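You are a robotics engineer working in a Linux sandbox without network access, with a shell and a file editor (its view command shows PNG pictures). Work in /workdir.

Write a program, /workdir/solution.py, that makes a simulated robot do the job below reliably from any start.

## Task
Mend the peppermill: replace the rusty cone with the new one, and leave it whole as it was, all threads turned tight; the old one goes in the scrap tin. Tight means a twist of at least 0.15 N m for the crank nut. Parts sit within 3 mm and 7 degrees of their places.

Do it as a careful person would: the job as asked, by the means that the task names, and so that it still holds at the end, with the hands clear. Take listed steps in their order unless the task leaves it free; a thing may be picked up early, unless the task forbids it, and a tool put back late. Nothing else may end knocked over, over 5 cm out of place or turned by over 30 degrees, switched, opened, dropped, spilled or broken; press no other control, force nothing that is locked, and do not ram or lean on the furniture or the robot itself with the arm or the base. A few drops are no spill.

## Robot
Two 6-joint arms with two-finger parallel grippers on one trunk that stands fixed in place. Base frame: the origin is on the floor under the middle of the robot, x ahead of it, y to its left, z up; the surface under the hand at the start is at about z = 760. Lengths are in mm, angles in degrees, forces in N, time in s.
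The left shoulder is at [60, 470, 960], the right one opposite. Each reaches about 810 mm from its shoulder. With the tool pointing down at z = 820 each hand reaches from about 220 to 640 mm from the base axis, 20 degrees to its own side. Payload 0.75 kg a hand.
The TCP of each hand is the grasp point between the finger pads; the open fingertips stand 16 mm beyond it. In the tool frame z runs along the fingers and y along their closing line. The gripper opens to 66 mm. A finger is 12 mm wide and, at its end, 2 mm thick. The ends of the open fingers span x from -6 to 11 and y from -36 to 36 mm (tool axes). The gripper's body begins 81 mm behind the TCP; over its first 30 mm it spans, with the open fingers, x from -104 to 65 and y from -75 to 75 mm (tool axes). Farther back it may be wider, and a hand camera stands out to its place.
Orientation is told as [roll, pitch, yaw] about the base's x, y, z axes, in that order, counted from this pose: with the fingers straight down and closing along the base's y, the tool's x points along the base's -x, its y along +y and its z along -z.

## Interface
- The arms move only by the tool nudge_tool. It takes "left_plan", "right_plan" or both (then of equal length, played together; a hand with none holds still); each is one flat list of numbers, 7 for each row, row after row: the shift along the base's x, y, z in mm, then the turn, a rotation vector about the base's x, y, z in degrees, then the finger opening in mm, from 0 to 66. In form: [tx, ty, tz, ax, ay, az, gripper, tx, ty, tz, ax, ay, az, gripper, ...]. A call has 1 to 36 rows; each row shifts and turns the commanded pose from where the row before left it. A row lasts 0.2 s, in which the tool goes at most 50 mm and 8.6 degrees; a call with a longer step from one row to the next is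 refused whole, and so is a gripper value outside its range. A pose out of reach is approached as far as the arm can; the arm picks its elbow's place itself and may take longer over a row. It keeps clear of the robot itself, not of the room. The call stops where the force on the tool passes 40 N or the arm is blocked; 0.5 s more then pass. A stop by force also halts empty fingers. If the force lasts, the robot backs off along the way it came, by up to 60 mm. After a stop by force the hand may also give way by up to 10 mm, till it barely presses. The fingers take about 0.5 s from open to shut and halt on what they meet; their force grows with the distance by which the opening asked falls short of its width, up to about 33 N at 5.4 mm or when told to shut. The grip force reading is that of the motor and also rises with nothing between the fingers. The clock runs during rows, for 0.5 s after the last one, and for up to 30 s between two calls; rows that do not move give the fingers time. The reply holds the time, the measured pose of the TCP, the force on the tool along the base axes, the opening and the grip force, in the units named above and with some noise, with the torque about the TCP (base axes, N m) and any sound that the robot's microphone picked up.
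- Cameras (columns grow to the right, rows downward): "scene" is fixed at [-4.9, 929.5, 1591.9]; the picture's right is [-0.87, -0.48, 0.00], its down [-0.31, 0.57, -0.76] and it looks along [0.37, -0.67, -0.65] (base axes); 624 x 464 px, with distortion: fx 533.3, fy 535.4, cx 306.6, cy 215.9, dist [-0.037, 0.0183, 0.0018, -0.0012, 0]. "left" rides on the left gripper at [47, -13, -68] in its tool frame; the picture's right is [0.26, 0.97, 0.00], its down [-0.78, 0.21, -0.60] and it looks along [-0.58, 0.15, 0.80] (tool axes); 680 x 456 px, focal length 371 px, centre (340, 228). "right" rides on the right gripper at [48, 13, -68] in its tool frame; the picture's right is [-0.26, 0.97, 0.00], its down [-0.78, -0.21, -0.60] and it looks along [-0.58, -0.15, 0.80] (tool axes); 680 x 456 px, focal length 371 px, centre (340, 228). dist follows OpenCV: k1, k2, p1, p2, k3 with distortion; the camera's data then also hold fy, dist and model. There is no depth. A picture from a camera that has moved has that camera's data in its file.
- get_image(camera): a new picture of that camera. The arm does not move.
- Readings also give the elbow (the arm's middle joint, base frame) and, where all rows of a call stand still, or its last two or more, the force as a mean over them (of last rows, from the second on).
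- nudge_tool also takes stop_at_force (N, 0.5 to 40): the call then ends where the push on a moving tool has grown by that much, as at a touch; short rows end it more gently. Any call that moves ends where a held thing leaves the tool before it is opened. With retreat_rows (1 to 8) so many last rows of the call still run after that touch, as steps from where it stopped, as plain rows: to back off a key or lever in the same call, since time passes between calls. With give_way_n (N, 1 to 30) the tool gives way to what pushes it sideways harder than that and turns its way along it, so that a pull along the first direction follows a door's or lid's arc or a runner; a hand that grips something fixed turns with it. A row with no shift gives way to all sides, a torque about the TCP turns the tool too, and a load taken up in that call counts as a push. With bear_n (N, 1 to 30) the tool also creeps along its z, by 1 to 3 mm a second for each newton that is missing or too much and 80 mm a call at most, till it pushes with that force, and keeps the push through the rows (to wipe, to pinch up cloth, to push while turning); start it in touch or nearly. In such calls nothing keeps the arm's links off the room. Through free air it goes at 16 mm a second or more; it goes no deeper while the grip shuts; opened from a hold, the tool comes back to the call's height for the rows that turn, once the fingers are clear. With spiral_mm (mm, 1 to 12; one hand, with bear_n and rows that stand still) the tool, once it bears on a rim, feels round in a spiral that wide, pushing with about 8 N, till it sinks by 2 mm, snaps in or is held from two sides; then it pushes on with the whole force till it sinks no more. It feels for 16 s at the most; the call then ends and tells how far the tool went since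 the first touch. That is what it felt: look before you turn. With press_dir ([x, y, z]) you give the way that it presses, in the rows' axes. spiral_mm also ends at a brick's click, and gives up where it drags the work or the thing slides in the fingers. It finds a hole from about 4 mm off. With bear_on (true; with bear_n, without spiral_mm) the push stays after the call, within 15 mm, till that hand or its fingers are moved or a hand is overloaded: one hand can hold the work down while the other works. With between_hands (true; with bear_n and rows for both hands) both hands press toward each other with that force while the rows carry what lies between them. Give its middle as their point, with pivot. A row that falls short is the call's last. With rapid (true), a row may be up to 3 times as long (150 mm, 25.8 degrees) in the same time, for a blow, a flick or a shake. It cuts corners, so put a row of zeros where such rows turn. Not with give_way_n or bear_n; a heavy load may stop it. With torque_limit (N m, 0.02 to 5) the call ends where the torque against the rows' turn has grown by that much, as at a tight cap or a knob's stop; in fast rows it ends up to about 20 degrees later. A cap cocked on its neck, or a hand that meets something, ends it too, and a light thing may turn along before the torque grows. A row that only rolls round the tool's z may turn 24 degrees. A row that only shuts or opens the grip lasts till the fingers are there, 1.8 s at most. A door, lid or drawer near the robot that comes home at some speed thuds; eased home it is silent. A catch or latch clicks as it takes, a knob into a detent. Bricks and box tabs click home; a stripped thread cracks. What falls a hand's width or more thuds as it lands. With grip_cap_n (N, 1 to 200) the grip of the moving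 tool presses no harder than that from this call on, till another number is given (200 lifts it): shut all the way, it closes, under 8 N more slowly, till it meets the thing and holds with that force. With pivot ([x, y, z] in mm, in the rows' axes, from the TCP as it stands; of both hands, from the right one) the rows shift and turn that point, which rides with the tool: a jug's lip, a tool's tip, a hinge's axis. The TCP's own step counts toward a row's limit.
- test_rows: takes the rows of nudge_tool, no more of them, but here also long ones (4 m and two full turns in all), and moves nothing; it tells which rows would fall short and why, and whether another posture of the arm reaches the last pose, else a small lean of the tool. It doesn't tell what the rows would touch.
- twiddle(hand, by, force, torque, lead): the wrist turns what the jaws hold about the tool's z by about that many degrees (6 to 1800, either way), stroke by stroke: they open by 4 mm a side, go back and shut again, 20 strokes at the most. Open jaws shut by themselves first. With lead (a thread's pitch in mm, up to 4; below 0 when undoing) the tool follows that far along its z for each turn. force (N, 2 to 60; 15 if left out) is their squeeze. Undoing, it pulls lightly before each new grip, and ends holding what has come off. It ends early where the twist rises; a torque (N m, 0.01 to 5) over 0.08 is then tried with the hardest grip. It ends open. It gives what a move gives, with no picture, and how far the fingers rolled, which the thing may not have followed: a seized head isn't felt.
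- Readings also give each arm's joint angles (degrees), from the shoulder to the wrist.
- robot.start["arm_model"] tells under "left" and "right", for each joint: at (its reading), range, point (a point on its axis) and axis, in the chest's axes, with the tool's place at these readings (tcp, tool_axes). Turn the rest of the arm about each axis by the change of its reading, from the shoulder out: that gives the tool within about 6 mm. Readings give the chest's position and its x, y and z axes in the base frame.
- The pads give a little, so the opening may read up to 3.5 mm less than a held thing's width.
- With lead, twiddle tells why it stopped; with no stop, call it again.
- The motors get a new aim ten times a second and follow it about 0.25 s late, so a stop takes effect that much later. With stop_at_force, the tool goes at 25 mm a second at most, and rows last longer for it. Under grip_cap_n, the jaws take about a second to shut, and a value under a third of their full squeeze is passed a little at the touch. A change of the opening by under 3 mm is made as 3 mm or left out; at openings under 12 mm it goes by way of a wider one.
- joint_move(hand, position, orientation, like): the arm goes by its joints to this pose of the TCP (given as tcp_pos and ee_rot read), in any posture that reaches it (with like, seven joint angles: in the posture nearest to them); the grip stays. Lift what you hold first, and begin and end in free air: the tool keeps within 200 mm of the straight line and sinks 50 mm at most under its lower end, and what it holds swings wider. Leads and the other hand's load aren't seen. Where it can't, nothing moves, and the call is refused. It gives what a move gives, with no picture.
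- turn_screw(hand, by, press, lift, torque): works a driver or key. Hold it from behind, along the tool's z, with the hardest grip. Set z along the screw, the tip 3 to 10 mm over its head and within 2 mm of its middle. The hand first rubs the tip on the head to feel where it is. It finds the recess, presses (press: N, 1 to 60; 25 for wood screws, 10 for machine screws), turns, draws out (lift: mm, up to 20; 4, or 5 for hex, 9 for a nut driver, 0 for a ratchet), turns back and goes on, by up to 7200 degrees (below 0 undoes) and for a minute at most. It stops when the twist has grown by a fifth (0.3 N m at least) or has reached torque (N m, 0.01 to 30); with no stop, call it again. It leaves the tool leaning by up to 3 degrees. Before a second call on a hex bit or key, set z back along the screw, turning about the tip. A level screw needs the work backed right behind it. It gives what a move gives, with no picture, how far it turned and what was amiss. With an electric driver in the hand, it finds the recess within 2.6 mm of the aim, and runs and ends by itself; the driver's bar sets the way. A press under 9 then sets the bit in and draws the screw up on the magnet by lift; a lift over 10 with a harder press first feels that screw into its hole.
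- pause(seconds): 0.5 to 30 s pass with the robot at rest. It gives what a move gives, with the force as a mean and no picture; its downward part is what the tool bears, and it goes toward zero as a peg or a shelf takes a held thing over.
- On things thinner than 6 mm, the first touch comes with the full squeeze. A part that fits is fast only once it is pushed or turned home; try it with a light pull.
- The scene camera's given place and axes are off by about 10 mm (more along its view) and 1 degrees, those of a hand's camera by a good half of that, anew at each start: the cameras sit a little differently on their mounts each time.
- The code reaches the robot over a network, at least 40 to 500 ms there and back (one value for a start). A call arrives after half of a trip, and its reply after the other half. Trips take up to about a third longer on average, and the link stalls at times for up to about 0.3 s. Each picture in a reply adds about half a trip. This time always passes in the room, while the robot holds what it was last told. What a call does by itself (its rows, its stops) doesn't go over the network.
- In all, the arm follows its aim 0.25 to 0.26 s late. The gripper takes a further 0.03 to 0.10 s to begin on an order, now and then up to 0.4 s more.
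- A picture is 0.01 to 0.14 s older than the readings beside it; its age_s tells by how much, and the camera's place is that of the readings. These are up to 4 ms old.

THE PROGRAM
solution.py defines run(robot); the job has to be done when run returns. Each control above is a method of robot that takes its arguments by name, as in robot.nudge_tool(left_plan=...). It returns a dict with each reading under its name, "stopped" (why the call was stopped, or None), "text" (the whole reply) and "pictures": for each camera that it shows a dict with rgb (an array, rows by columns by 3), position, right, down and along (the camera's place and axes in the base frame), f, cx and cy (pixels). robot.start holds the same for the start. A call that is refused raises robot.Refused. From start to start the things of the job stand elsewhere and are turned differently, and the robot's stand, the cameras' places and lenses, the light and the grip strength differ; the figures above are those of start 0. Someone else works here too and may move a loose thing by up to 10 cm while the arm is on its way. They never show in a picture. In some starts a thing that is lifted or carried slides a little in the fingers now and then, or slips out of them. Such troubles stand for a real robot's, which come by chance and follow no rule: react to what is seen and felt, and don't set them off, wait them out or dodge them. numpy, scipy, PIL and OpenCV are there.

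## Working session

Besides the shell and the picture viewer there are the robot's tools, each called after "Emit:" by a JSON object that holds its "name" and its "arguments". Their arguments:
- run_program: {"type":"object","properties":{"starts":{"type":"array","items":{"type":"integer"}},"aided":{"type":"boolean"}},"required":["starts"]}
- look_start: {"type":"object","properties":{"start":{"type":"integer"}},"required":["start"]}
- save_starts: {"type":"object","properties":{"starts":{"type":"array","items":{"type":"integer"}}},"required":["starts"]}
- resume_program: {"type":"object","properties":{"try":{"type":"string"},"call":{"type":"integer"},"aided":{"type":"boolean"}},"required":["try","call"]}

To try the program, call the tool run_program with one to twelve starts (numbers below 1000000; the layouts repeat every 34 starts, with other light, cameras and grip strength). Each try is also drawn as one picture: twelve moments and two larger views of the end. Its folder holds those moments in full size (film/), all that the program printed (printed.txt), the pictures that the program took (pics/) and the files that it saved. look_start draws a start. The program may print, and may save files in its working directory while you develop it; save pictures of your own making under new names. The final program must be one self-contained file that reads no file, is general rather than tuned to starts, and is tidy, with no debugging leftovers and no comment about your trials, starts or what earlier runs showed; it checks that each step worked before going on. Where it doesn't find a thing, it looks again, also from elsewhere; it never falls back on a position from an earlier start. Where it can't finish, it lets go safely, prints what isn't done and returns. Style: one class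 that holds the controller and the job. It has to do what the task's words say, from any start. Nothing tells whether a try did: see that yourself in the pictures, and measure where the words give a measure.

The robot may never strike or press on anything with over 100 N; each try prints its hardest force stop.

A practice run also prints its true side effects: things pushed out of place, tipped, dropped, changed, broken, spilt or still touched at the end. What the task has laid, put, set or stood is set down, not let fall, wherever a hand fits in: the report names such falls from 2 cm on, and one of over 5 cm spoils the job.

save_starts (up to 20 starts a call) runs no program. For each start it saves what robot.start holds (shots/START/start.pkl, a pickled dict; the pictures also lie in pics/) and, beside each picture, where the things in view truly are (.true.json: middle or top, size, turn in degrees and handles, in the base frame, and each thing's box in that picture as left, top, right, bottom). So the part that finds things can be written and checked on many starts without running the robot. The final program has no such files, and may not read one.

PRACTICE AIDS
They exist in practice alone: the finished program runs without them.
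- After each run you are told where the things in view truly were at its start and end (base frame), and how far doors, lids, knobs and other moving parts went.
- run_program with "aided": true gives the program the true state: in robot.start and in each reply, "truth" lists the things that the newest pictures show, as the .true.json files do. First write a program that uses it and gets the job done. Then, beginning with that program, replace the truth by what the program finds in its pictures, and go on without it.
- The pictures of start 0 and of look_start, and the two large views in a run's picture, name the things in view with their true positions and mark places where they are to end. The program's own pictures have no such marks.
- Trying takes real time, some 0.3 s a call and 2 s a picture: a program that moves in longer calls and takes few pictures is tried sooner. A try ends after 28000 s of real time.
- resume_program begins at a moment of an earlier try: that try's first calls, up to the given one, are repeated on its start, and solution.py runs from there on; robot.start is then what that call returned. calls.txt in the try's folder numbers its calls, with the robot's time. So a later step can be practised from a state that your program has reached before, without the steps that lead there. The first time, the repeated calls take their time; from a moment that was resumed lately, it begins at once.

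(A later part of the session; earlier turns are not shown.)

```bash
cd /workdir; cat src/a_geometry.py src/b_shapes.py
```

```text
"""Mends the peppermill: takes it apart, swaps the rusty cone for the new one, and rebuilds it."""

from itertools import islice, product
from operator import itemgetter
from types import SimpleNamespace

import cv2
import numpy as np
from numpy.linalg import inv, norm
from scipy import ndimage
from scipy.optimize import least_squares
from scipy.spatial import ConvexHull
from scipy.spatial.transform import Rotation


# Poses are 4 x 4 matrices; lengths are in mm and angles in degrees.

DOWN = np.diag([-1.0, 1.0, -1.0])
JOINTS = [0, 1, 3, 4, 5, 6]


def turn(vector):
    return cv2.Rodrigues(np.radians(np.asarray(vector, float)))[0]


def angles(rotation):
    return Rotation.from_matrix(rotation).as_rotvec(degrees=True)


def pose(position=(0, 0, 0), rotation=np.eye(3)):
    matrix = np.eye(4)
    matrix[:3, :3], matrix[:3, 3] = rotation, position
    return matrix


def upright(position, yaw=0.0):
    return pose(position, turn([0, 0, yaw]))


def pointing(position, yaw, lean=0.0):
    """The pose of a hand that faces along yaw, its fingers leaning forward from straight down."""
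    return pose(position, turn([0, 0, yaw]) @ turn([0, -lean, 0]) @ DOWN)


def told_pose(position, orientation):
    """The pose that the robot tells as a position with roll, pitch and yaw."""
    return pose(position, Rotation.from_euler("xyz", orientation, degrees=True).as_matrix() @ DOWN)


def raised(place, height):
    return pose((0, 0, height)) @ place


def shifted(place, step):
    return place @ pose(step[:3], turn(step[3:]))


def carry(matrix, points):
    return np.asarray(points, float) @ matrix[:3, :3].T + matrix[:3, 3]


def difference(to, start):
    """The shift and the turn, in the outer frame's axes, that lead from one pose to another."""
    return np.append(to[:3, 3] - start[:3, 3], angles(to[:3, :3] @ start[:3, :3].T))


def advanced(place, step):
    return pose(place[:3, 3] + step[:3], turn(step[3:]) @ place[:3, :3])


def bearing(vector):
    return np.degrees(np.arctan2(vector[1], vector[0]))


def heading(yaw):
    return turn([0, 0, yaw])[:, 0]


def wrapped(angle, period=360):
    return (angle + period / 2) % period - period / 2


def slant(place):
    return np.degrees(np.arccos(np.clip(place[2, 2], -1, 1)))


def rigid(axes):
    return Rotation.from_matrix(np.transpose(axes)).as_matrix()


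def kinematics(arm, joints):
    """The tool's pose at these joint angles, and its Jacobian."""
    frame, axes, points = np.eye(4), [], []
    for axis, point, change in zip(arm.axes, arm.points, joints - arm.rest):
        axes.append(frame[:3, :3] @ axis)
        points.append(carry(frame, point))
        rotation = turn(axis * change)
        frame = frame @ pose(point - rotation @ point, rotation)
    tool = frame @ arm.tool
    return tool, np.vstack([np.radians(np.cross(axes, tool[:3, 3] - np.array(points))).T, np.transpose(axes)])


def solve_joints(arm, target, joints):
    for _ in range(30):
        tool, jacobian = kinematics(arm, joints)
        error = difference(target, tool)
        if np.abs(error).max() < 0.005:
            break
        step = np.linalg.solve(jacobian.T @ jacobian + 1e-4 * np.eye(6), jacobian.T @ error)
        joints = joints + step * min(1, 15 / np.abs(step).max())
    return joints


# A thing is modelled as a list of convex solids, whose outline is fitted to the edges in a picture.

SCORE = itemgetter(0)


def solid(points):
    hull = ConvexHull(points)
    first, second = np.repeat(np.arange(len(hull.simplices)), 3), hull.neighbors.ravel()
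    ends = hull.simplices[:, [[1, 2], [0, 2], [0, 1]]].reshape(-1, 2)
    bend = np.sum(hull.equations[first, :3] * hull.equations[second, :3], axis=1)
    keep = (first < second) & (bend < 0.9999)
    return SimpleNamespace(planes=np.unique(hull.equations.round(5), axis=0), ends=hull.points[ends[keep]],
                           sides=hull.equations[np.stack([first, second], 1)[keep]], sharp=bend[keep] < 0.8)


def lathe(profile, x=0.0, y=0.0, facets=40):
    arc = np.linspace(0, 2 * np.pi, facets, endpoint=False)
    return solid([(x + r * np.cos(a), y + r * np.sin(a), z) for r, z in profile for a in arc])


def block(xs, ys, zs):
    return solid([(x, y, z) for x in xs for y in ys for z in zs])


def wires(segments):
    """Bare edges that are seen from every side and hide nothing."""
    sides = np.tile([[0, 0, 0, 1.0], [0, 0, 0, -1.0]], (len(segments), 1, 1))
    return SimpleNamespace(planes=sides[0, :1], ends=np.array(segments, float), sides=sides,
                           sharp=np.zeros(len(segments), bool))


def ring(radius, z, x=0.0, y=0.0, sides=32):
    arc = np.linspace(0, 2 * np.pi, sides + 1) + np.pi / 4
    points = np.stack([x + radius * np.cos(arc), y + radius * np.sin(arc), z + 0 * arc], 1)
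    return wires(np.stack([points[:-1], points[1:]], 1))


def placed(solids, place):
    back = inv(place)
    return [SimpleNamespace(planes=body.planes @ back, ends=carry(place, body.ends), sides=body.sides @ back,
                            sharp=body.sharp) for body in solids]


def distances(points, solids):
    """No more than each point's distance from the nearest solid; below zero inside one."""
    return np.min([(points @ body.planes[:, :3].T + body.planes[:, 3]).max(1)
                   for body in solids if len(body.planes) > 1], axis=0)


def hidden(points, eye, solids):
    covered = np.zeros(len(points), bool)
    for body in solids:
        normals, offsets = body.planes[:, :3], body.planes[:, 3] + 0.4
        here, there = points @ normals.T + offsets, eye @ normals.T + offsets
        crossing = here / (here - there + 1e-12)
        enter = np.where(here > 0, np.where(there > 0, 2, crossing), 0).max(1)
        leave = np.where((here <= 0) & (there > 0), crossing, 1).min(1)
        covered |= enter < leave
    return covered


def outline(solids, eye, spacing):
    """Evenly spaced points, with their tangents, on the silhouettes and creases that the eye sees."""
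    points, tangents = [], []
    for body in solids:
        facing = body.sides @ np.append(eye, 1) > 0
        shown = (facing[:, 0] != facing[:, 1]) | (facing.all(1) & body.sharp)
        starts, stops = body.ends[shown].transpose(1, 0, 2)
        length = norm(stops - starts, axis=1)
        count = np.diff(np.round(np.append(0, np.cumsum(length)) / spacing)).astype(int)
        edge = np.repeat(np.arange(len(starts)), count)
        share = (np.arange(len(edge)) - np.repeat(np.cumsum(count) - count, count) + 0.5) / count[edge]
        points.append(starts[edge] + (stops - starts)[edge] * share[:, None])
        tangents.append(((stops - starts) / length[:, None])[edge])
    points, tangents = np.vstack(points), np.vstack(tangents)
    seen = ~hidden(points, eye, solids)
    return points[seen], tangents[seen]


def prepare(picture, camera):
    """A view: the picture's colours and their slopes, the camera's pose, and which pixels are of use."""
    rgb = np.asarray(picture["rgb"], np.float32) / 255
    lab = cv2.cvtColor(rgb ** 0.8, cv2.COLOR_RGB2Lab)
    smooth = cv2.GaussianBlur(lab * np.float32([1, 1.4, 1.4]), (0, 0), 0.9)
    return SimpleNamespace(picture=picture, lab=lab, camera=camera, focal=picture["f"],
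                           slopes=[cv2.Sobel(smooth, -1, dx, 1 - dx, scale=1 / 8) for dx in (1, 0)],
                           centre=np.array([picture["cx"], picture["cy"]]) - 0.5,
                           free=np.ones(lab.shape[:2], np.uint8))


def project(view, points, place=np.eye(4)):
    points = carry(inv(view.camera) @ place, points)
    return view.focal * points[..., :2] / np.maximum(points[..., 2:], 1) + view.centre


def ray(view, pixel):
    direction = view.camera[:3, :3] @ np.append((pixel - view.centre) / view.focal, 1)
    return direction / norm(direction)


def on_level(view, pixel, height):
    direction = ray(view, pixel)
    return view.camera[:3, 3] + direction * (height - view.camera[2, 3]) / min(direction[2], -0.05)


def sample(image, pixels):
    pixels = pixels.astype(np.float32)
    return cv2.remap(image, pixels[..., 0], pixels[..., 1], cv2.INTER_LINEAR)


def silhouette(view, solids, place, margin=0):
    mask = np.zeros(view.free.shape, np.uint8)
    for body in solids:
        pixels = project(view, body.ends.reshape(-1, 3), place).clip(-5000, 5000)
        cv2.fillConvexPoly(mask, cv2.convexHull(pixels.round().astype(np.int32)), 1)
    return cv2.dilate(mask, np.ones((2 * margin + 1,) * 2)) > 0


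def contour(view, solids, place, pitch=3):
    """The outline's points, their pixels, its normals there, and which of the pixels are of use."""
    eye = carry(inv(place), view.camera[:3, 3])
    points, tangents = outline(solids, eye, pitch * norm(eye) / view.focal)
    pixels = project(view, points, place)
    ahead = project(view, points + 0.1 * tangents, place) - pixels
    normals = ahead[:, ::-1] * [1, -1] / (norm(ahead, axis=1, keepdims=True) + 1e-9)
    usable = ((pixels > 3) & (pixels < np.array(view.free.shape[::-1]) - 4)).all(1)
    usable[usable] = view.free[tuple(pixels[usable].round().astype(int).T[::-1])] > 0
    return points, pixels, normals, usable


def edge_peaks(view, pixels, normals, reach):
    """Where edges cross each normal of the outline, and how strong they are."""
    steps = np.arange(-reach - 1, reach + 2.0)
    line = pixels[:, None] + steps[:, None] * normals[:, None]
    gx, gy = (sample(slope, line) for slope in view.slopes)
    nx, ny = normals[:, None, :1], normals[:, None, 1:]
    across, along = norm(gx * nx + gy * ny, axis=-1), norm(gx * ny - gy * nx, axis=-1)
    left, middle, right = across[:, :-2], across[:, 1:-1], across[:, 2:]
    peak = (middle > left) & (middle >= right) & (sample(view.free, line)[:, 1:-1] > 0)
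    offset = steps[1:-1] + peak * 0.5 * (left - right) / np.minimum(left + right - 2 * middle, -1e-6)
    strength = np.maximum(middle - 1.5 * along[:, 1:-1] - 0.3, 0) * peak
    return offset, strength / (strength + 1.5)


def edge_maps(view):
    """For each of twelve directions, the strength of the edges that face that way."""
    gx, gy = view.slopes
    xx, xy, yy = (gx * gx).sum(2), (gx * gy).sum(2), (gy * gy).sum(2)
    steepness = [np.sqrt(np.abs(c * c * xx + 2 * c * s * xy + s * s * yy))
                 for c, s, _ in np.float32([heading(angle) for angle in range(0, 180, 15)])]
    strengths = [np.maximum(steepness[k] - 1.5 * steepness[k - 6] - 0.3, 0) for k in range(12)]
    return np.array([255 * cv2.blur(strength / (strength + 1.5), (3, 3)) * view.free for strength in strengths], np.uint8)


def widened(maps, width):
    return np.array([cv2.blur(cv2.dilate(strength, np.ones((width, width))), (width, width)) for strength in maps])


def directions(normals):
    return np.round(bearing(normals.T) / 15).astype(int) % 12


def slide(view, maps, solids, guesses, reach):
    """Slides the outline of each guess over the picture; gives score, guess and the guess swung round the eye
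    to where it fits best, the best first."""
    border, side = 2 * reach, 2 * reach + 1
    maps = [np.pad(strength, border) for strength in maps]
    free, eye, found = np.pad(view.free, border).astype(np.float32), view.camera[:3, 3], []
    for guess in guesses:
        _, pixels, normals, _ = contour(view, solids, guess, 4)
        corners = pixels.round().astype(int) + reach
        inside = ((corners >= 0) & (corners <= np.array(free.shape[::-1]) - side)).all(1)
        if inside.sum() < 10:
            continue
        total, count = np.zeros((2, side, side), np.float32)
        for (x, y), k in zip(corners[inside], directions(normals[inside])):
            total += maps[k][y:y + side, x:x + side]
            count += free[y:y + side, x:x + side]
        scores = total / np.maximum(count, 0.7 * len(pixels))
        shift = np.array(np.unravel_index(scores.argmax(), scores.shape)[::-1]) - reach
        middle = pixels[inside].mean(0)
        swing = turn(np.degrees(np.cross(ray(view, middle), ray(view, middle + shift))))
        found.append((scores.max(), guess, pose(eye - swing @ eye, swing) @ guess))
    return sorted(found, key=SCORE, reverse=True)


def shake(view, ladder, solids, start, spread):
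    """Tries a crowd of poses round the start, then ever closer round the best of them."""
    points, _, normals, usable = contour(view, solids, start, 5)
    points, normals = points[usable], normals[usable]
    if len(points) < 8:
        return start
    middle, best, random = points.mean(0), np.zeros((1, 6)), np.random.default_rng(0)
    for maps, share in zip(ladder, (1, 0.5, 0.25, 0.12)):
        steps = best[random.integers(len(best), size=1000)] + random.normal(size=(1000, 6)) * spread * share
        moved = points + steps[:, None, :3] + np.cross(np.radians(steps[:, None, 3:]), points - middle)
        pixels = project(view, moved, start).round().astype(int).clip(0, np.array(view.free.shape[::-1]) - 1)
        best = steps[np.argsort(-maps[directions(normals), pixels[..., 1], pixels[..., 0]].mean(1))[:15]]
    return shifted(start @ pose(middle), best[0]) @ pose(-middle)


def refine(views, solids, guess, spread, reaches=(10, 5, 3), start=None, shown=0.4):
    """Fits the outline to the edges nearby; spread is how far the guess may be off along and about its axes.

    Gives the mean strength of the edges under the outline, of which at least the share shown counts, and the pose."""
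    place = guess if start is None else start
    stiffness = np.diag(1 / np.square(spread))

    def travel(to):
        return np.concatenate([np.sum((project(view, points, to) - pixels) * normals, 1)
                               for view, points, pixels, normals in traces])

    for reach in reaches:
        contours = [(view, *contour(view, solids, place)) for view in views]
        traces = [(view, points[usable], pixels[usable], normals[usable])
                  for view, points, pixels, normals, usable in contours if usable.sum() > 10]
        if not traces:
            return 0.0, guess
        offset, strength = np.concatenate([edge_peaks(view, *trace, reach) for view, _, *trace in traces], 1)
        slope = np.stack([travel(shifted(place, 0.01 * axis)) for axis in np.eye(6)], 1) / 0.01
        for width in np.geomspace(reach / 2, max(reach / 5, 0.7), 6):
            moved = travel(place)
            pull = strength * np.exp(-0.5 * ((offset - moved[:, None]) / width) ** 2)
            total = pull.sum(1)
            error = (pull * offset).sum(1) / (total + 1e-9) - moved
            weight = total / (total + 0.3) * np.minimum(total, 1) ** 0.5 / (6 * width ** 2)
            away = difference(inv(guess) @ place, np.eye(4))
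            place = shifted(place, np.linalg.solve(slope.T * weight @ slope + stiffness,
                                                   slope.T * weight @ error - stiffness @ away))
    return total.sum() / max(len(total), shown * sum(len(entry[1]) for entry in contours)), place


def locate(view, solids, guesses, reach, spread, keep=3):
    """The best fits, with their scores, within reach pixels of the guesses, the best first."""
    maps, fits = edge_maps(view), []
    ladder = [widened(maps, width) for width in (7, 5, 3, 1)]
    for _, guess, swung in slide(view, maps, solids, guesses, reach)[:keep]:
        start = shake(view, ladder, solids, swung, np.minimum(spread, (3, 3, 7, 8, 8, 8)))
        fits.append(refine([view], solids, pose(start[:3, 3], guess[:3, :3]), spread, (6, 3, 3), start))
    return sorted(fits, key=SCORE, reverse=True) or [(0.0, guesses[0])]


def bare_table(view):
    """The pixels of the table: the largest smooth green patch, glare and all, and the patches of like colour."""
    slope = norm(np.dstack(view.slopes), axis=2)
    smooth = ndimage.binary_opening((slope < max(2, 3 * np.median(slope))) & (view.free > 0), iterations=3)
    patches, count = ndimage.label(smooth)
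    labels = np.arange(count + 1)
    green = ndimage.sum(smooth & (view.lab[..., 1] < -4), patches, labels)
    colours = np.transpose([ndimage.mean(view.lab[..., channel], patches, labels) for channel in (1, 2)])
    table = smooth & (norm(colours - colours[green.argmax()], axis=1) < 4)[patches]
    return table | ndimage.binary_closing(table, iterations=5)


def warm(view, chroma):
    """The pixels that are red, orange or brown, and at least this strong in colour."""
    a, b = cv2.GaussianBlur(view.lab, (0, 0), 1.5).transpose(2, 0, 1)[1:]
    return (np.abs(bearing((a, b)) - 60) < 50) & (np.hypot(a, b) > chroma) & ~bare_table(view)


def covering(view, mask, points, size):
    """The share of a patch of this size round each point that the mask covers in the picture."""
    width = max(int(size * view.focal / np.median(norm(points - view.camera[:3, 3], axis=-1))), 1)
    share = cv2.blur((mask & (view.free > 0)).astype(np.float32), (width, width))
    return sample(share, project(view, points)[None])[0]
```

```bash
cd /workdir; cat src/c_models.py src/d_job.py
```

```text
# The hand. Finger corners are in the tool's axes, y counted outward from the finger's inner face.

OPEN = 66.0
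PINCH = 10.0
MOUNT = {"left": pose((47.5, -12.5, -67.9), rigid([[0.256, 0.9667, 0], [-0.7757, 0.2053, -0.5967],
                                                    [-0.5769, 0.1527, 0.8025]])),
         "right": pose((47.5, 12.5, -67.9), rigid([[-0.256, 0.9667, 0], [-0.7757, -0.2053, -0.5967],
                                                   [-0.5769, -0.1527, 0.8025]]))}
FINGER_EDGES = np.array([[[8.55, 0.1, 16], [-1.95, 0, 16]], [[9.3, 2.2, 11.7], [13.8, 14.4, -12.8]],
                         [[-3, 0.3, 13], [-14.95, 3.6, -20]]])
FINGER_HULL = np.array([[8.55, 0, 16], [-1.95, 0, 16], [19, 29, -42], [-28, 7, -56], [17, 3.6, -42],
                        [-26, 50, -50], [23, 40, -30]])
FINGER_SKIN = np.array([(3 + side * (6 + 0.25 * back), share * (2 + 0.45 * back), 16 - back)
                        for back in range(0, 96, 8) for side in (-1, 0, 1) for share in (0, 1)])
BODY_SKIN = np.array([*product((-27, 0, 27), np.linspace(-75, 75, 8), (-81, -112)),
                      *product((-104, -80, -55), (-28, 0, 28), (-88, -112, -135)),
                      *product((40, 65), (-26, 0, 26), (-58, -85)),
                      *((*38 * heading(yaw)[:2], z) for yaw in range(0, 360, 45) for z in range(-230, -130, 30))])

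# The arm: the distances from the TCP to the wrist and to the hand's middle, and the longest useful stretch from
# shoulder to wrist. For each joint: how far it sags for each millimetre that a degree of it lifts the hand, its
# friction play, which grows with the load, how much more it may stick at rest, the smallest step that is asked of
# it, and the step that is sure to free it.

WRIST = 200.0
HAND_MIDDLE = 130.0
STRETCH = 590.0
SOFTNESS = np.array([0, 0.125, 0.11, 0.5, 0.5, 0])
PLAY = np.array([0.3, 0, 0, 0.07, 0.17, 0.22])
GEAR_LOSS = 0.66
STICTION = np.array([0.1, 0, 0, 0.25, 0.25, 0.3])
LEAST_STEP = np.array([0.22, 0.2, 0.3, 0.08, 0.1, 0.3])
KICK = np.array([0, 0, 0, 0.45, 0.5, 0])


def both_fingers(points, gap):
    return [points * [1, side, 1] + [0, side * gap / 2, 0] for side in (-1, 1)]


def hand_skin(gap):
    """Points on the hand, and the room that each of them needs."""
    points = np.vstack([*both_fingers(FINGER_SKIN, gap), BODY_SKIN])
    return points, np.minimum(0.15 * (16 - points[:, 2]), 10)


# The mill stands on its origin with x along the crank; each part has its origin under its own middle.

BASE = [block((-56.8, 56.8), (-56.8, 56.8), (0, 7.5)), block((-49.8, 49.8), (-49.8, 49.8), (6.5, 71.5)),
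        block((-54.4, 54.4), (-54.4, 54.4), (70, 76.8)), lathe([(21.5, 78), (21.5, 81.8), (19.5, 84)]),
        lathe([(5, 84), (5, 161)], facets=24), block((-3.5, 3.5), (-3.5, 3.5), (161, 169)),
        lathe([(2.9, 170), (2.9, 181.3), (1.8, 183)], facets=24)]
BASE += [ring(3, 78.5, x, y) for x in (-43, 43) for y in (-43, 43)]
PIN_TOP = 183
BOARD = [block((-50, 50), (-50, 50), (0, 10)), lathe([(4.5, 10), (4.5, 22)], facets=16)]
TIN = [solid([(x + 10 * np.cos(a), y + 10 * np.sin(a), z) for x in (-45, 45) for y in (-35, 35)
              for a in np.arange(16) * np.pi / 8 for z in (0, 25)])]
ENVELOPES = {"base": [block((-57, 57), (-57, 57), (0, 79)), block((-8, 8), (-69, 0), (0, 79)),
                      lathe([(24, 0), (14, 190)], facets=12)],
             "hopper": [lathe([(32, 0), (32, 145), (14, 162)], facets=12)],
             "crank": [block((-15, 82), (-20, 20), (145, 197))]}

CONE = [lathe([(16.4, 0), (16.1, 11), (9.6, 24.4)]), lathe([(9.1, 24.4), (9.1, 38)]), ring(5.4, 38), ring(5.4, 38),
        ring(9.1, 38), wires([[r * heading(yaw) + (0, 0, z) for r, z in rib] for yaw in np.arange(16) * 22.5
                              for rib in (((16.9, 1), (16.5, 11)), ((16.5, 11), (10, 23.5)))])]
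HOPPER = [lathe([(26.5, 0), (26.5, 39)]), lathe([(26.5, 37.3), (30.05, 41), (30.05, 60)]), ring(26.95, 60)]
LID = [lathe([(31, 5.7), (31, 8.5), (10, 15.7)]), lathe([(10, 15.7), (10, 28)]), ring(5.5, 28),
       lathe([(26.5, 0), (26.5, 6)])]
CRANK = [block((-9.95, 9.95), (-9.95, 9.95), (0, 10)), block((9.9, 74.5), (-5.9, 5.9), (0.5, 4.6)),
         lathe([(6.4, 5.3), (10.75, 11.2), (10.75, 30.3), (6.1, 34.8)], 66), ring(5.5, 10, sides=4)]
NUT = [lathe([(11.75, 0), (11.75, 14.2), (7.8, 18.6), (2, 20.2)])]


def part(shape, seat, holds, steps, tilts, topple=28, sure=0.3):
    """seat is its height on the mill. holds are the x, z and width of the places where it can be pinched, the first
    being the one for fitting it. On its way down the shaft it passes the steps. It can rest at the tilts, and rocks
    upright from a tilt up to topple. A fit that scores sure is believed."""
    return SimpleNamespace(shape=shape, seat=seat, holds=holds, steps=steps, tilts=tilts, topple=topple, sure=sure,
                           corners=np.unique(np.vstack([body.ends[:, 0] for body in shape]), axis=0))


NUT_WIDTH = 24
PARTS = {"nut": part(NUT, 170, [(0, 10.5, NUT_WIDTH)], (183,), (0, 90)),
         "crank": part(CRANK, 160, [(0, 8.5, 20), (66, 20, 21.5)], (183, 170), (0, 88, -88, 180), 20),
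         "lid": part(LID, 132, [(0, 23.5, 20), (0, 4, 58)], (183, 170, 161, 138), (0, 137, 180), 55),
         "hopper": part(HOPPER, 78, [(0, 48, 60), (0, 18, 53)], (122, 84), (0, 87, 180)),
         "old cone": part(CONE, 84, [(0, 31.5, 18), (0, 6, 33)], (), (0, 105), sure=0.2),
         "new cone": part(CONE, 84, [(0, 31.5, 18), (0, 6, 33)], (183, 170, 161), (0, 27, 105), sure=0.2)}
DROOPS = [pose(rotation=turn([0, angle, 0])) for angle in (0, 5.5, 11)]
THREAD = 6.0
PITCH = 1.0
FACET = 45

# The table is charted in square cells.

CELL = 4
CELLS = np.stack(np.meshgrid(np.arange(100, 820, CELL), np.arange(-460, 820, CELL), indexing="ij"), -1)


def charted(chart, points):
    cells = np.clip(np.round((points[..., :2] - CELLS[0, 0]) / CELL).astype(int), 0, np.array(chart.shape) - 1)
    return chart[cells[..., 0], cells[..., 1]]


def middle(name, place):
    corners = carry(place, PARTS[name].corners)
    return (corners.min(0) + corners.max(0)) / 2


def resting(name, point, rotation):
    """The pose of a part that is turned so and rests on the level of this point, with its middle over it."""
    turned = pose(rotation=rotation)
    lowest = carry(turned, PARTS[name].corners)[:, 2].min()
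    return pose(point - np.append(middle(name, turned)[:2], lowest), rotation)


def grasping(hold, yaw, lean):
    """The hand's pose, in the part's frame, as it pinches the part at a hold."""
    height = hold[1] + 4 * min(abs(np.sin(np.radians(lean))), 0.5)
    return pointing((hold[0], 0, height), yaw, lean) @ pose((0, 0, -PINCH))


def girth(name, grasp):
    """How wide a part is where this grasp pinches it."""
    pinch = carry(grasp, (0, 0, PINCH))
    return min(PARTS[name].holds, key=lambda hold: norm(pinch - (hold[0], 0, hold[1])))[2]


def opening(width):
    return min(width + 16, OPEN)


LEFT, RIGHT = "left", "right"
SURVEY = {LEFT: [pointing((330, y, 1060), 0, -20) for y in (560, 360, 170, 30)],
          RIGHT: [pointing((340, y, 1060), 0, -20) for y in (-310, -180, -50)]}
ASIDE = {LEFT: pointing((320, 380, 1060), 0), RIGHT: pointing((320, -330, 1060), 0)}
STACK = ["new cone", "hopper", "lid", "crank", "nut"]
SURE = 0.36
LOOSE = (10, 10, 6, 12, 12, 12)
STROKE = 270
IDLE = 0.16
TIGHT = 0.24
FIRM = 0.31
WRIST_TILT = 42
SHAFT_LEAN = 27
PATIENCE = 20
FEELERS = [np.zeros(3)] * 2 + [size * heading(yaw + 45 * size) for size in (1, 2) for yaw in (0, 180, 90, 270)]


class Trouble(Exception):
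    """A step did not work out; another attempt may."""


class Mender:
    def __init__(self, robot):
        self.robot = robot
        self.reply = robot.start
        self.arms = {hand: self.read_arm(hand) for hand in (LEFT, RIGHT)}
        self.table = 760.0
        self.mill = self.home = self.board = self.tin = None
        self.fitted = dict.fromkeys(["old cone", "hopper", "lid", "crank", "nut"], 0.0)
        self.places, self.misses = {}, []
        self.ready = self.scrapped = self.tight = False
        self.setbacks = 0
        self.handled = self.in_the_way = None
        self.busy = RIGHT
        self.room = np.zeros(CELLS.shape[:2])
        self.walls = np.zeros(CELLS.shape[:2])
        self.surface = np.ones(CELLS.shape[:2], bool)
        self.clutter = ~self.surface

    # The arms

    def read_arm(self, hand):
        model, chest = self.reply["arm_model"][hand], np.array(self.reply["chest position"])
        axes = np.array(model["axis"])[JOINTS]
        arm = SimpleNamespace(axes=axes / norm(axes, axis=1, keepdims=True),
                              points=np.array(model["point"])[JOINTS] + chest, rest=np.array(model["at"])[JOINTS],
                              limits=np.array(model["range"])[JOINTS].T,
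                              tool=pose(chest + model["tcp"], rigid(model["tool_axes"])), offsets=np.zeros(6),
                              base=np.eye(4), doubt=4, bias=np.zeros(6), gap=OPEN, mount=MOUNT[hand],
                              nod=np.eye(4), command=self.read_tool(hand), held=None, grip=None, width=0)
        arm.joints = solve_joints(arm, self.read_tool(hand), arm.rest)
        return arm

    def read_tool(self, hand):
        return told_pose(self.reply[hand + "_tcp_pos"], self.reply[hand + "_ee_rot"])

    def take_reply(self, reply):
        self.reply = reply
        for hand, arm in self.arms.items():
            arm.joints = solve_joints(arm, self.read_tool(hand), np.array(reply[hand + "_joint angles"])[JOINTS])

    def tool(self, hand, joints=None):
        """Where the hand truly is at these joint readings, by the calibration."""
        arm = self.arms[hand]
        return arm.base @ kinematics(arm, (arm.joints if joints is None else joints) + arm.offsets)[0]

    def joints_for(self, hand, target, near=None):
        arm = self.arms[hand]
        if near is None:
            radial = self.radial(hand, target[:3, 3])
            near = np.array([-radial, 15, 80, 0, 80, wrapped(bearing(target[:, 1]) - 90 - radial)])
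        joints = solve_joints(arm, inv(arm.base) @ target, near + arm.offsets) - arm.offsets
        return np.append(joints[:5], wrapped(joints[5]))

    def radial(self, hand, point):
        return bearing(np.asarray(point)[:2] - self.arms[hand].points[1, :2])

    def outreach(self, hand, target):
        """The line from the shoulder to the wrist."""
        arm = self.arms[hand]
        return carry(target, (0, 0, -WRIST)) - carry(arm.base, arm.points[1])

    def drawn_in(self, hand, target):
        """The pose, brought toward the shoulder as far as the arm's length asks."""
        line = self.outreach(hand, target)
        excess = norm(line[:2]) - np.sqrt(max(STRETCH ** 2 - line[2] ** 2, 0))
        return pose(-heading(bearing(line)) * max(excess, 0)) @ target

    def reaches(self, hand, target):
        """Whether the arm takes this pose with ease: off its joints' ends and off a straight elbow or wrist."""
        if norm(self.outreach(hand, target)) > STRETCH + 0.1:
            return False
        joints, (low, high) = self.joints_for(hand, target), self.arms[hand].limits
        return bool(norm(difference(self.tool(hand, joints), target)) < 0.1 and abs(joints[3]) < 80
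                    and joints[4] > 20 and (joints > low + 10).all() and (joints < high - 10).all())

    def anchor(self, hand):
        """Commands the present pose outright, so that the command is known exactly."""
        arm = self.arms[hand]
        here = self.holding_command(hand)
        position = here[:3, 3].round(1).tolist()
        orientation = Rotation.from_matrix(here[:3, :3] @ DOWN).as_euler("xyz", degrees=True).round(1).tolist()
        try:
            self.take_reply(self.robot.joint_move(hand=hand, position=position, orientation=orientation))
            arm.command = told_pose(position, orientation)
        except self.robot.Refused:
            arm.command = self.read_tool(hand)

    def send(self, hand, commands, pace=8, **options):
        """Sends commanded poses as rows, each turning by pace degrees at the most, rounded as the robot rounds."""
        arm, rows = self.arms[hand], []
        for command in commands:
            step = difference(command, arm.command)
            for left in range(int(max(norm(step[:3]) / 48, norm(step[3:]) / pace)) + 1, 0, -1):
                row = difference(command, arm.command) / left
                row = np.append(row[:3].round(1), row[3:].round(2))
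                rows.append(row.tolist() + [float(arm.gap)])
                arm.command = advanced(arm.command, row)
        for first in range(0, len(rows), 36):
            self.take_reply(self.robot.nudge_tool(**{hand + "_plan": sum(rows[first:first + 36], [])}, **options))
            if self.reply["stopped"] or "out of reach" in self.reply["text"]:
                reason = self.reply["stopped"] or "a pose was out of reach"
                self.anchor(hand)
                raise Trouble(reason)

    def slack(self, hand, joints):
        """How far the command of each joint has to lead it to bear the arm's weight, and to overcome friction."""
        arm = self.arms[hand]
        tool, jacobian = kinematics(arm, joints)
        sag = SOFTNESS * (jacobian[2] - np.cross(np.radians(jacobian[3:].T), tool[:3, 2] * HAND_MIDDLE)[:, 2])
        return sag + arm.bias, PLAY + GEAR_LOSS * np.abs(sag)

    def holding_command(self, hand):
        arm = self.arms[hand]
        return kinematics(arm, arm.joints + self.slack(hand, arm.joints)[0])[0]

    def follow(self, hand, path, touching=False):
        """Leads the joints along a path, each commanded past its friction on the side that it moves to."""
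        arm = self.arms[hand]
        side, last, commands = np.zeros(6), arm.joints.copy(), []
        for index, joints in enumerate(path):
            way = path[min(index + 1, len(path) - 1)] - last
            moving = np.abs(way) > LEAST_STEP
            side[moving], last[moving] = np.sign(way)[moving], joints[moving]
            sag, play = self.slack(hand, joints)
            commands.append(kinematics(arm, joints + sag + side * play)[0])
        self.send(hand, commands + commands[-1:] * 2)
        if not touching:
            excess = solve_joints(arm, arm.command, arm.joints) - arm.joints - sag
            arm.bias = arm.bias + excess - np.clip(excess, -play - STICTION, play + STICTION)

    def relax(self, hand):
        """Lets the command ask for no more than staying here."""
        self.send(hand, [self.holding_command(hand)])

    def line(self, hand, joints, target, stride):
        """Joint angles on the straight line to a pose; the last joint turns the way that its ends allow."""
        end, unrolled = self.joints_for(hand, target), np.array([1, 1, 1, 1, 1, 0])
        start, near = self.tool(hand, joints * unrolled), joints * unrolled
        step = difference(self.tool(hand, end * unrolled), start)
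        turning = norm(step[3:]) + abs(end[5] - joints[5])
< truncated lines 293-349 >
...hand + "_finger_gap"] + 1 - arm.width) < 3.5 + arm.width / 20

    def pinch(self, hand, width):
        """Shuts the fingers; tells whether they hold something of this width."""
        self.relax(hand)
        self.set_gap(hand, 0)
        self.arms[hand].width = width
        return self.holds(hand)

    def release(self, hand):
        self.relax(hand)
        self.set_gap(hand, opening(max(self.arms[hand].width, self.reply[hand + "_finger_gap"])))
        self.arms[hand].held = None

    # Keeping clear of things

    def obstacles(self, spare=()):
        solids = [body for name, place in self.places.items() if name not in spare
                  for body in placed(PARTS[name].shape, place)]
        mill = [body for name, shape in ENVELOPES.items() for body in shape
                if name not in self.places and name != self.arms[LEFT].held]
        for name, shape, place in (("board", BOARD, self.board), ("tin", TIN, self.tin), ("mill", mill, self.mill)):
            solids += placed(shape, place) if place is not None and name not in spare else []
        return solids

    def headroom(self, points, solids):
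        """How far each point is from the table, from what rises behind it, and from these solids."""
        height, wall = points[:, 2] - self.table, charted(self.walls, points)
        room = np.where(wall > 0, (height - wall) / 2, height)
        return np.minimum(room, distances(points, solids)) if solids else room

    def fits(self, hand, target, gap, solids, rise=40):
        """Whether the hand can come down to this pose from above."""
        points, need = hand_skin(gap)
        poses = (target, raised(target, rise))
        return (all((self.headroom(carry(place, points), solids) >= need).all() for place in poses)
                and all(self.reaches(hand, place) for place in poses)
                and self.headroom(self.forearm(hand, target), solids).min() > 32)

    def forearm(self, hand, target):
        """Points on the forearm's axis."""
        axis = kinematics(self.arms[hand], self.joints_for(hand, target))[1][3:, 3]
        return carry(target, (0, 0, -WRIST)) + np.arange(0, 250, 20)[:, None] * axis

    def clears(self, hand, place, solids, margin):
        """Whether the hand, and what it holds, has this much room to spare at a pose."""
        arm = self.arms[hand]
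        points, need = hand_skin(max(arm.gap, self.reply[hand + "_finger_gap"]))
        if arm.held:
            load = carry(arm.grip, PARTS[arm.held].corners[::3])
            points, need = np.vstack([points, load]), np.append(need, np.zeros(len(load)))
        return (self.headroom(carry(place, points), solids) > need + margin).all()

    def travel(self, hand, target):
        """Goes up, across and down to a pose, at the lowest level at which the hand and its load pass over all.

        The other hand first makes way."""
        other = LEFT if hand == RIGHT else RIGHT
        if self.busy == other:
            self.travel(other, ASIDE[other])
        self.busy = hand
        arm, solids = self.arms[hand], self.obstacles()
        start, target = self.tool(hand), self.drawn_in(hand, target)
        lowest = max(start[2, 3], target[2, 3])
        for level in np.arange(lowest, max(self.table + 350, lowest + 1), 15):
            up, over = (self.drawn_in(hand, raised(place, level - place[2, 3])) for place in (start, target))
            rise = self.line(hand, arm.joints, up, 30)
            across = self.line(hand, rise[-1], over, 35)
            if all(self.clears(hand, self.tool(hand, joints), solids, 18) for joints in across[:-1]):
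                break
        arm.bias = arm.bias / 2
        self.follow(hand, rise + across + self.line(hand, across[-1], target, 20))

    # Seeing

    def look(self, hand):
        view = prepare(self.robot.get_image(camera=hand)["pictures"][hand], np.eye(4))
        view.hand, view.joints, view.gap = hand, self.arms[hand].joints, self.reply[hand + "_finger_gap"]
        return self.aimed(view)

    def aimed(self, view, without=()):
        """The view as the present calibration places it, with the fingers and these solids left out."""
        arm, tool = self.arms[view.hand], self.tool(view.hand, view.joints)
        view = SimpleNamespace(**{**vars(view), "camera": tool @ arm.nod @ arm.mount})
        fingers = [solid(points) for points in both_fingers(FINGER_HULL, view.gap)]
        covered = silhouette(view, fingers, tool @ arm.nod, 4) | silhouette(view, without, np.eye(4), 4)
        view.free = (~covered).astype(np.uint8)
        return view

    def watch(self, hand, point, height, swing=0, lean=0):
        """Takes a picture with the hand this high over the table and the point in the clear between the fingers."""
        yaw = self.radial(hand, point) + swing
        for lean in range(lean, max(lean, 30) + 1, 4):
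            back = (height + 70 - (point[2] - self.table)) * np.tan(np.radians(24 + lean)) - 47 - 1.1 * lean
            target = pointing((*(point - heading(yaw) * back)[:2], self.table + height), yaw, lean)
            if norm(self.outreach(hand, target)) < STRETCH + 15:
                break
        solids, target = self.obstacles(), self.drawn_in(hand, target)
        while not self.clears(hand, target, solids, 15) or (
                charted(self.clutter, target[:3, 3]) and target[2, 3] < self.table + 225):
            target = self.drawn_in(hand, raised(target, 15))
        self.travel(hand, target)
        return self.look(hand)

    def sweep(self, hand, attempt=0):
        """Pictures of this hand's side of the table."""
        views = []
        for target in SURVEY[hand]:
            self.travel(hand, pose(((0, -40, 40)[attempt % 3], (0, -50, 50)[attempt % 3], 0)) @ target)
            views.append(self.look(hand))
        return views

    def calibrate_camera(self, views):
        """Finds where a hand's camera sits from the open fingers, which alone stay put from picture to picture."""
        mount = MOUNT[views[0].hand]
        picture = {**views[0].picture, "rgb": np.mean([view.picture["rgb"] for view in views], axis=0)}
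        edges = [wires(points) for points in both_fingers(FINGER_EDGES, OPEN)]
        view = prepare(picture, mount)
        guesses = [pose(mount[:3, 2] * depth) for depth in range(-24, 25, 2)]
        score, tool = max((refine([view], edges, np.eye(4), (8, 8, 10, 0.5, 0.5, 0.5), start=start)
                           for _, _, start in slide(view, edge_maps(view), edges, guesses, 70)[:5]), key=SCORE)
        if score < 0.55:
            raise Trouble("the fingers were not found in the picture")
        self.arms[views[0].hand].mount = inv(tool) @ mount
        return score

    def reconcile(self, hand, sightings):
        """Finds the joints' offsets and the camera's nod that explain these sightings of the mill; gives the misfits.

        The left arm's sightings say where the mill is; the right arm's are brought into line with that."""
        arm = self.arms[hand]
        weights = np.array([1, 1, 1, 3, 3, 3]) / 0.5
        spread = np.array([0.01, 0.4, 0.4, 3, 3, 3, 0.3, 0.3, 0.3, 100, 100, 100, 100])

        def stand(x):
            return upright(self.mill[:3, 3] + x[9:12], bearing(self.mill[:, 0]) + x[12])

        def errors(x):
            eye = inv(pose(rotation=turn(x[6:9])) @ arm.mount)
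            return np.concatenate([difference(stand(x) @ inv(seen) @ eye, kinematics(arm, joints + x[:6])[0]) * weights
                                   for _, joints, seen in sightings] + [x / spread])

        fit = least_squares(errors, np.zeros(13), loss="soft_l1")
        arm.offsets, arm.nod = fit.x[:6], pose(rotation=turn(fit.x[6:9]))
        if hand == LEFT:
            self.mill = stand(fit.x)
            self.table = self.mill[2, 3]
        else:
            arm.base = self.mill @ inv(stand(fit.x))
        return norm(fit.fun[:-13].reshape(-1, 6), axis=1) / 2

    def calibrate_arm(self, hand):
        """Calibrates an arm by pictures of the mill from several sides, and gives these pictures."""
        shape, views, fits = self.mill_shape(without=["crank"]), [], {}

        def sight(index, turns=(0,), depths=(-12, 0, 12)):
            view = self.aimed(views[index])
            guesses = [self.mill @ upright((0, 0, z), yaw) for yaw in turns for z in depths]
            score, place = locate(view, shape, guesses, 80, (15, 15, 10, 4, 4, 5), 2 + len(turns) // 3)[0]
            if score > max(SURE, fits.get(index, [0])[0]):
                fits[index] = score, view.joints, inv(view.camera) @ place
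                self.mill = place if hand == LEFT else self.mill
                self.reconcile(hand, list(fits.values()))

        for height, swing, lean in ((300, 0, 0), (245, -50, 0), (245, 45, 0), (215, 0, 22), (235, 0, -8)):
            views.append(self.watch(hand, carry(self.mill, (0, 0, 95)), height, swing, lean))
            sight(len(views) - 1, range(-45, 45, 10) if hand == LEFT and not fits else (0,))
        for index in range(len(views)):
            sight(index, depths=(0,))
        if len(fits) < 4 or np.median(self.reconcile(hand, list(fits.values()))) > 3:
            raise Trouble("the pictures of the mill do not agree")
        self.arms[hand].doubt = 1
        return views

    def face_crank(self, views):
        """Turns the mill's frame by the quarter turns that bring its x along the crank."""
        views, turns = [self.aimed(view) for view in views], [upright((0, 0, 0), yaw) for yaw in (0, 90, 180, 270)]
        scores = [max(refine(views, CRANK, self.part_on_mill("crank") @ quarter @ droop, (1, 1, 1, 1, 3, 4))[0]
                      for droop in DROOPS) for quarter in turns]
        self.mill = self.mill @ turns[np.argmax(scores)]

    def part_on_mill(self, name):
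        return raised(self.mill, PARTS[name].seat + self.fitted.get(name, 0))

    def mill_shape(self, without=()):
        return BASE + [body for name, height in self.fitted.items() if name not in without
                       for body in placed(PARTS[name].shape, pose((0, 0, PARTS[name].seat + height)))]

    def known(self, spare=None):
        """The mill and the loose parts, where they are thought to be."""
        return placed(self.mill_shape(), self.mill) + [body for name, place in self.places.items() if name != spare
                                                       for body in placed(PARTS[name].shape, place)]

    def cells(self, height):
        return np.dstack([CELLS, np.full(CELLS.shape[:2], self.table + height)])

    def tally(self, views, test, height=0):
        """For each cell, whether the point this high over it is seen, and in what share of the views it passes."""
        points, (seen, passed) = self.cells(height), np.zeros((2, *CELLS.shape[:2]))
        for view in views:
            pixels, eye = project(view, points), view.camera[:3, 3]
            shown = sample(view.free, pixels) * (norm(points - eye, axis=2) < 2 * (eye[2] - self.table))
            seen += shown
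            passed += shown * sample(test(view).astype(np.uint8), pixels)
        return seen > 0, passed / np.maximum(seen, 1)

    def spot(self, views, shape, height, chroma, yaws, without=()):
        """The best fit, with its score, of a large thing of warm colour that stands amid the bare table."""
        views = [self.aimed(view, without) for view in views]
        colour = ndimage.uniform_filter(self.tally(views, lambda view: warm(view, chroma), height)[1], 90 // CELL)
        bare = ndimage.binary_closing(np.pad(self.tally(views, bare_table)[1] > 0.4, 60), np.ones((50, 1)))
        likely = colour * ndimage.uniform_filter(bare[60:-60, 60:-60] * 1.0, 140 // CELL) ** 2
        peaks = (likely == ndimage.maximum_filter(likely, 90 // CELL)) & (likely > 0.15)
        fits = [(0.0, None)]
        for point in self.cells(0)[peaks & (likely > 0.5 * likely.max())][:6]:
            middle, guesses = point + (0, 0, height), [upright(point, yaw) for yaw in yaws]
            shown = [covering(view, view.free > 0, middle[None], 150)[0] for view in views]
            for view in (views[k] for k in np.argsort(shown)[-2:] if shown[k] > 0.4):
                doubt = self.arms[view.hand].doubt
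                fits += locate(view, shape, guesses, 45, (30, 30, 2 * doubt, doubt, doubt, 10), 2)
        return max(fits, key=SCORE)

    def spot_mill(self, views):
        score, mill = self.spot(views, self.mill_shape(without=["crank"]), 78, 28, range(0, 90, 10))
        if score < 0.2:
            raise Trouble("the mill was not found")
        self.mill = upright((*mill[:2, 3], self.table), bearing(mill[:, 0]))

    def spot_tin(self, views):
        score, tin = self.spot(views, TIN, 10, 28, range(0, 180, 15), self.known())
        self.tin = upright((*tin[:2, 3], self.table), bearing(tin[:, 0])) if score > SURE else None

    def spot_board(self, views):
        tin = [] if self.tin is None else placed(TIN, self.tin)
        score, board = self.spot(views, BOARD, 10, 8, range(0, 90, 15), self.known() + tin)
        self.board = upright((*board[:2, 3], self.table), bearing(board[:, 0])) if score > SURE else None

    def chart(self, views):
        """Charts the table: the room round each cell, and how high the large things at its back may rise."""
        seen, bare = self.tally([self.aimed(view, self.known()) for view in views], bare_table)
        pieces = ndimage.label(bare >= 0.5)[0]
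        free = pieces == np.bincount(pieces[pieces > 0]).argmax()
        self.room = ndimage.distance_transform_edt(free) * CELL
        foreign = ~free & (distances(self.cells(5).reshape(-1, 3), self.obstacles()) > 22).reshape(free.shape)
        pieces = ndimage.label(ndimage.binary_opening(np.pad(foreign, 8, constant_values=True), iterations=3))[0]
        outside = (pieces == pieces[4, 4])[8:-8, 8:-8]
        self.surface = ~outside
        behind = outside & seen & (np.cumsum(free, axis=0) > 15)
        self.walls = np.minimum(2 * CELL * ndimage.distance_transform_edt(~free) * behind, 270)
        self.clutter = ndimage.binary_dilation(ndimage.binary_opening(behind, iterations=4), iterations=80 // CELL)

    def survey(self):
        """Calibrates both arms, charts the table and finds the things on it."""
        views = []
        for hand in (LEFT, RIGHT):
            self.anchor(hand)
        for hand in (LEFT, RIGHT):
            for attempt in range(3):
                try:
                    swept = self.sweep(hand, attempt)
                    self.calibrate_camera(swept)
                    if hand == LEFT:
                        self.spot_mill(swept)
                    views += swept + self.calibrate_arm(hand)
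                    break
                except Trouble:
                    if attempt == 2:
                        raise
            self.face_crank(views)
            self.chart(views)
        self.spot_tin(views)
        self.spot_board(views)
        self.chart(views)
        self.home, self.ready = self.mill[:3, 3], True
```

```bash
cd /workdir; sed -n 158,225p src/d_job.py; cat src/dev.py src/exp_drop.py src/exp.py
```

```text
        end, unrolled = self.joints_for(hand, target), np.array([1, 1, 1, 1, 1, 0])
        start, near = self.tool(hand, joints * unrolled), joints * unrolled
        step = difference(self.tool(hand, end * unrolled), start)
        turning = norm(step[3:]) + abs(end[5] - joints[5])
        count = int(max(norm(step[:3]) / stride, turning / 7.5)) + 1
        path = []
        for share in np.arange(1, count + 1) / count:
            near = self.joints_for(hand, advanced(start, step * share), near)
            path.append(near + (1 - unrolled) * (joints + (end - joints) * share))
        return path

    def move(self, hand, target, stride=8, touching=False):
        target = self.drawn_in(hand, target) if norm(self.outreach(hand, target)) > STRETCH + 8 else target
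        self.follow(hand, self.line(hand, self.arms[hand].joints, target, stride), touching)

    def settle(self, hand, target, within=0.7, height=2.0):
        """Corrects the hand's pose. The wrist makes the steps that are too small for the big joints; where it would
        stick, it goes too far and comes back."""
        arm = self.arms[hand]
        weights = np.array([1, 1, within / height, 0.5, 0.5, 0.5])
        for attempt in range(8):
            error = difference(target, self.tool(hand))
            self.note("settle", hand, attempt, error)
            if norm(error[:2]) < within * (1 + attempt / 12) and abs(error[2]) < height and norm(error[3:]) < 1.3:
                break
            jacobian = kinematics(arm, arm.joints)[1]
            step = np.linalg.solve(jacobian, error)
            free = (np.abs(step) > LEAST_STEP) | (np.arange(6) > 2)
            step[:] = 0
            step[free] = np.linalg.lstsq(jacobian[:, free] * weights[:, None], error * weights, rcond=None)[0]
            step[np.abs(step) < LEAST_STEP] = 0
            goal = arm.joints + step * min(1, 4 / max(np.abs(step).max(), 4))
            kick = np.sign(step) * KICK * (np.abs(step) < KICK)
            self.follow(hand, [goal + kick, goal + kick, goal + kick, goal] if kick.any() else [goal])

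    def lower(self, hand, target, heights):
        """Goes down through these heights over a pose; gives the one at which something holds it up, or None."""
        for height in heights:
            for lead in (0, 2.5, 5):
                self.move(hand, raised(target, height - lead), stride=6, touching=True)
                reached = self.tool(hand)[2, 3] - target[2, 3]
                if reached < height + 2.5:
                    break
                if lead == 5 or self.reply[hand + "_ft_force"][2] > (9 if lead else 12):
                    return reached
        return None

    def roll(self, hand, angle, rise=0.0):
        """Turns the hand about its own axis, clockwise as seen from the wrist."""
        start, count = self.arms[hand].command, int(abs(angle) / 20) + 1
        self.send(hand, [shifted(start, np.array([0, 0, -rise, 0, 0, angle]) * (k + 1) / count)
                         for k in range(count)], pace=24)

    def set_gap(self, hand, gap):
        arm = self.arms[hand]
        arm.gap = gap
        self.send(hand, [arm.command] * 2)

    def holds(self, hand):
        arm = self.arms[hand]
        return arm.gap == 0 and abs(self.reply[hand + "_finger_gap"] + 1 - arm.width) < 3.5 + arm.width / 20

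    def pinch(self, hand, width):
        """Shuts the fingers; tells whether they hold something of this width."""
        self.relax(hand)
        self.set_gap(hand, 0)
        self.arms[hand].width = width
        return self.holds(hand)


import pickle, time, base64
np.set_printoptions(suppress=True, precision=1, linewidth=200)
STATE = None
LOG = open('log.txt', 'w', buffering=1)
LOG2 = open('settle.txt', 'w', buffering=1)
def log(*a): print(*a, file=LOG)
class Spy:
    def __init__(s, r): s.r = r; s.start = r.start; s.Refused = r.Refused; s.T = {}; s.n = 0; s.tr(r.start); s.calls = []
    def tr(s, r):
        for t in r.get('truth', []): s.T[t['name']] = t
    def __getattr__(s, k):
        def f(**a):
            r = getattr(s.r, k)(**a); s.n += 1; s.tr(r)
            s.calls.append((s.n, k, a, {x: y for x, y in r.items() if x != 'pictures'}))
            x = [t for t in r['text'].split('\n') if not t.startswith(('left_', 'right_', 'chest', 't:', 'left joints', 'right joints', 'taken'))]
            if x or r['stopped']: log('  #%d' % s.n, k, x)
            return r
        return f
class Dev(Mender):
    def look(s, hand, *a, **k):
        v = super().look(hand, *a, **k); v.name = 'v%03d' % s.robot.n; s.lastname = v.name
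        cv2.imwrite(v.name + '.png', np.asarray(v.picture['rgb'])[:, :, ::-1])
        pickle.dump(dict(camera=v.camera, tool=s.tool(hand), joints=v.joints, gap=s.reply[hand + '_finger_gap'], mill=s.mill, table=s.table, truth=dict(s.robot.T), hand=hand, fitted=dict(s.fitted), mount=s.arms[hand].mount, grip=s.arms[hand].grip, held=s.arms[hand].held, places=dict(getattr(s, 'places', {}))), open(v.name + '.pkl', 'wb'))
        return v
    def note(s, tag, name, score, place):
        if tag == 'settle': print('#%d' % s.robot.n, score, place.round(1), s.arms[name].bias.round(2).tolist(), file=LOG2); return
        if tag == 'trouble': log('#%d' % s.robot.n, 'TROUBLE', name); s.save(); return
        if tag in ('moments', 'press'): log('#%d' % s.robot.n, tag, '%.2f' % score, *[int(round(x * (100 if tag == 'moments' else 1))) for x in place]); return
        h = s.busy
        if tag in ('closed', 'down', 'aimed', 'lowered', 'nut'):
            log('#%d' % s.robot.n, tag, name, '%.2f' % score, 'err', difference(s.tool(h), place), 'F', s.reply[h + '_ft_force'], 'gap', s.reply[h + '_finger_gap'])
        elif tag == 'grip': log('#%d' % s.robot.n, tag, name, '%.2f' % score, difference(place, s.tool(h) @ s.arms[h].grip))
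        elif tag in ('mill', 'shaft'): log('#%d' % s.robot.n, tag, name, '%.2f' % score, difference(place, raised(s.mill, PARTS[name].seat if name else 0)))
        else: log('#%d' % s.robot.n, tag, name, '%.2f' % score, place[:3, 3], 'yaw %.0f tilt %.0f' % (bearing(place[:, 0]), slant(place)))
    def scene(s):
        cv2.imwrite('s%03d.png' % (s.robot.n + 1), np.asarray(s.robot.get_image(camera='scene')['pictures']['scene']['rgb'])[:, :, ::-1])
    def st(s, tag, hand='left', target=None):
        t = s.tool(hand); A = s.arms[hand]
        log('#%d' % s.robot.n, tag, 't', s.reply['t'], 'p', t[:3, 3] - (0 if s.mill is None else s.mill[:3, 3]), *(() if target is None else ('err', difference(t, target))), 'lag', solve_joints(A, A.command, A.joints) - A.joints, 'F', s.reply[hand + '_ft_force'], 'Mz', s.reply[hand + '_moment'][2], 'gap', s.reply[hand + '_finger_gap'])
    def truth(s, *names):
        log('     truth', *['%s %s y%d t%d;' % (n, np.array(t['centre']).astype(int), t['yaw'], t['tilt']) for n in names for t in [s.robot.T.get(n)] if t and 'yaw' in t and 'centre' in t])
    def save(s, tag=''):
        d = {k: v for k, v in s.__dict__.items() if k != 'robot' and not callable(v)}
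        d['reply'] = {k: v for k, v in d['reply'].items() if k != 'pictures'}
        pickle.dump((d, s.robot.n, s.robot.T), open('state_%d.pkl' % s.robot.n, 'wb')); log('== saved', s.robot.n, tag, time.strftime('%H:%M:%S'))
    def next_step(s):
        s.save(str(s.fitted)); return super().next_step()
def run(robot):
    spy = Spy(robot)
    try:
        import signal
        def bell(*a): raise RuntimeError('WATCHDOG')
        signal.signal(signal.SIGALRM, bell); signal.alarm(2400)
    except Exception as e: log('no alarm', e)
    if STATE:
        m = Dev.__new__(Dev); d, spy.n, T = pickle.loads(base64.b64decode(STATE)); m.__dict__.update(d); m.robot = spy; m.__dict__.setdefault('busy', 'left'); m.__dict__.setdefault('ready', True); m.__dict__.setdefault('home', m.mill[:3, 3]); spy.T = {**T, **spy.T}
    else: m = Dev(spy)
    try: exp(m, 'left')
    except Exception:
        import traceback; log(traceback.format_exc()[-900:]); print('EXC')
    finally: pickle.dump(m.robot.calls, open('calls.pkl', 'wb'))
def exp(m, L):
    import zlib
    rng = np.random.default_rng(zlib.crc32(np.asarray(m.robot.start['pictures']['scene']['rgb']).tobytes()))
    follow, pick = m.follow, m.pick
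    plan = SimpleNamespace(left=None, drops=0)
    def p(hand, name):
        plan.left = rng.uniform(0, 1) ** 1.3 * 70 if rng.uniform() < 0.33 and plan.drops < 5 else None
        pick(hand, name)
    def f(hand, path, touching=False):
        A = m.arms[hand]
        if A.held and plan.left is not None and A.gap == 0:
            if plan.left < len(path) + 2:
                k = min(int(plan.left), len(path) - 1); plan.left = None; plan.drops += 1
                follow(hand, path[:k + 1], True)
                log('#%d' % m.robot.n, 'INJECTED DROP', A.held, 'at', (m.tool(hand) @ A.grip)[:3, 3] - m.mill[:3, 3])
                m.set_gap(hand, min(A.width + 8, 66)); m.set_gap(hand, 0); m.anchor(hand)
                raise Trouble('injected drop')
            plan.left -= len(path) + 2
        follow(hand, path, touching)
    m.follow, m.pick = f, p
    m.mend(); m.truth(*m.robot.T); m.save('end')
def exp(m, L):
    m.mend(); m.truth(*m.robot.T); m.save('end')
```

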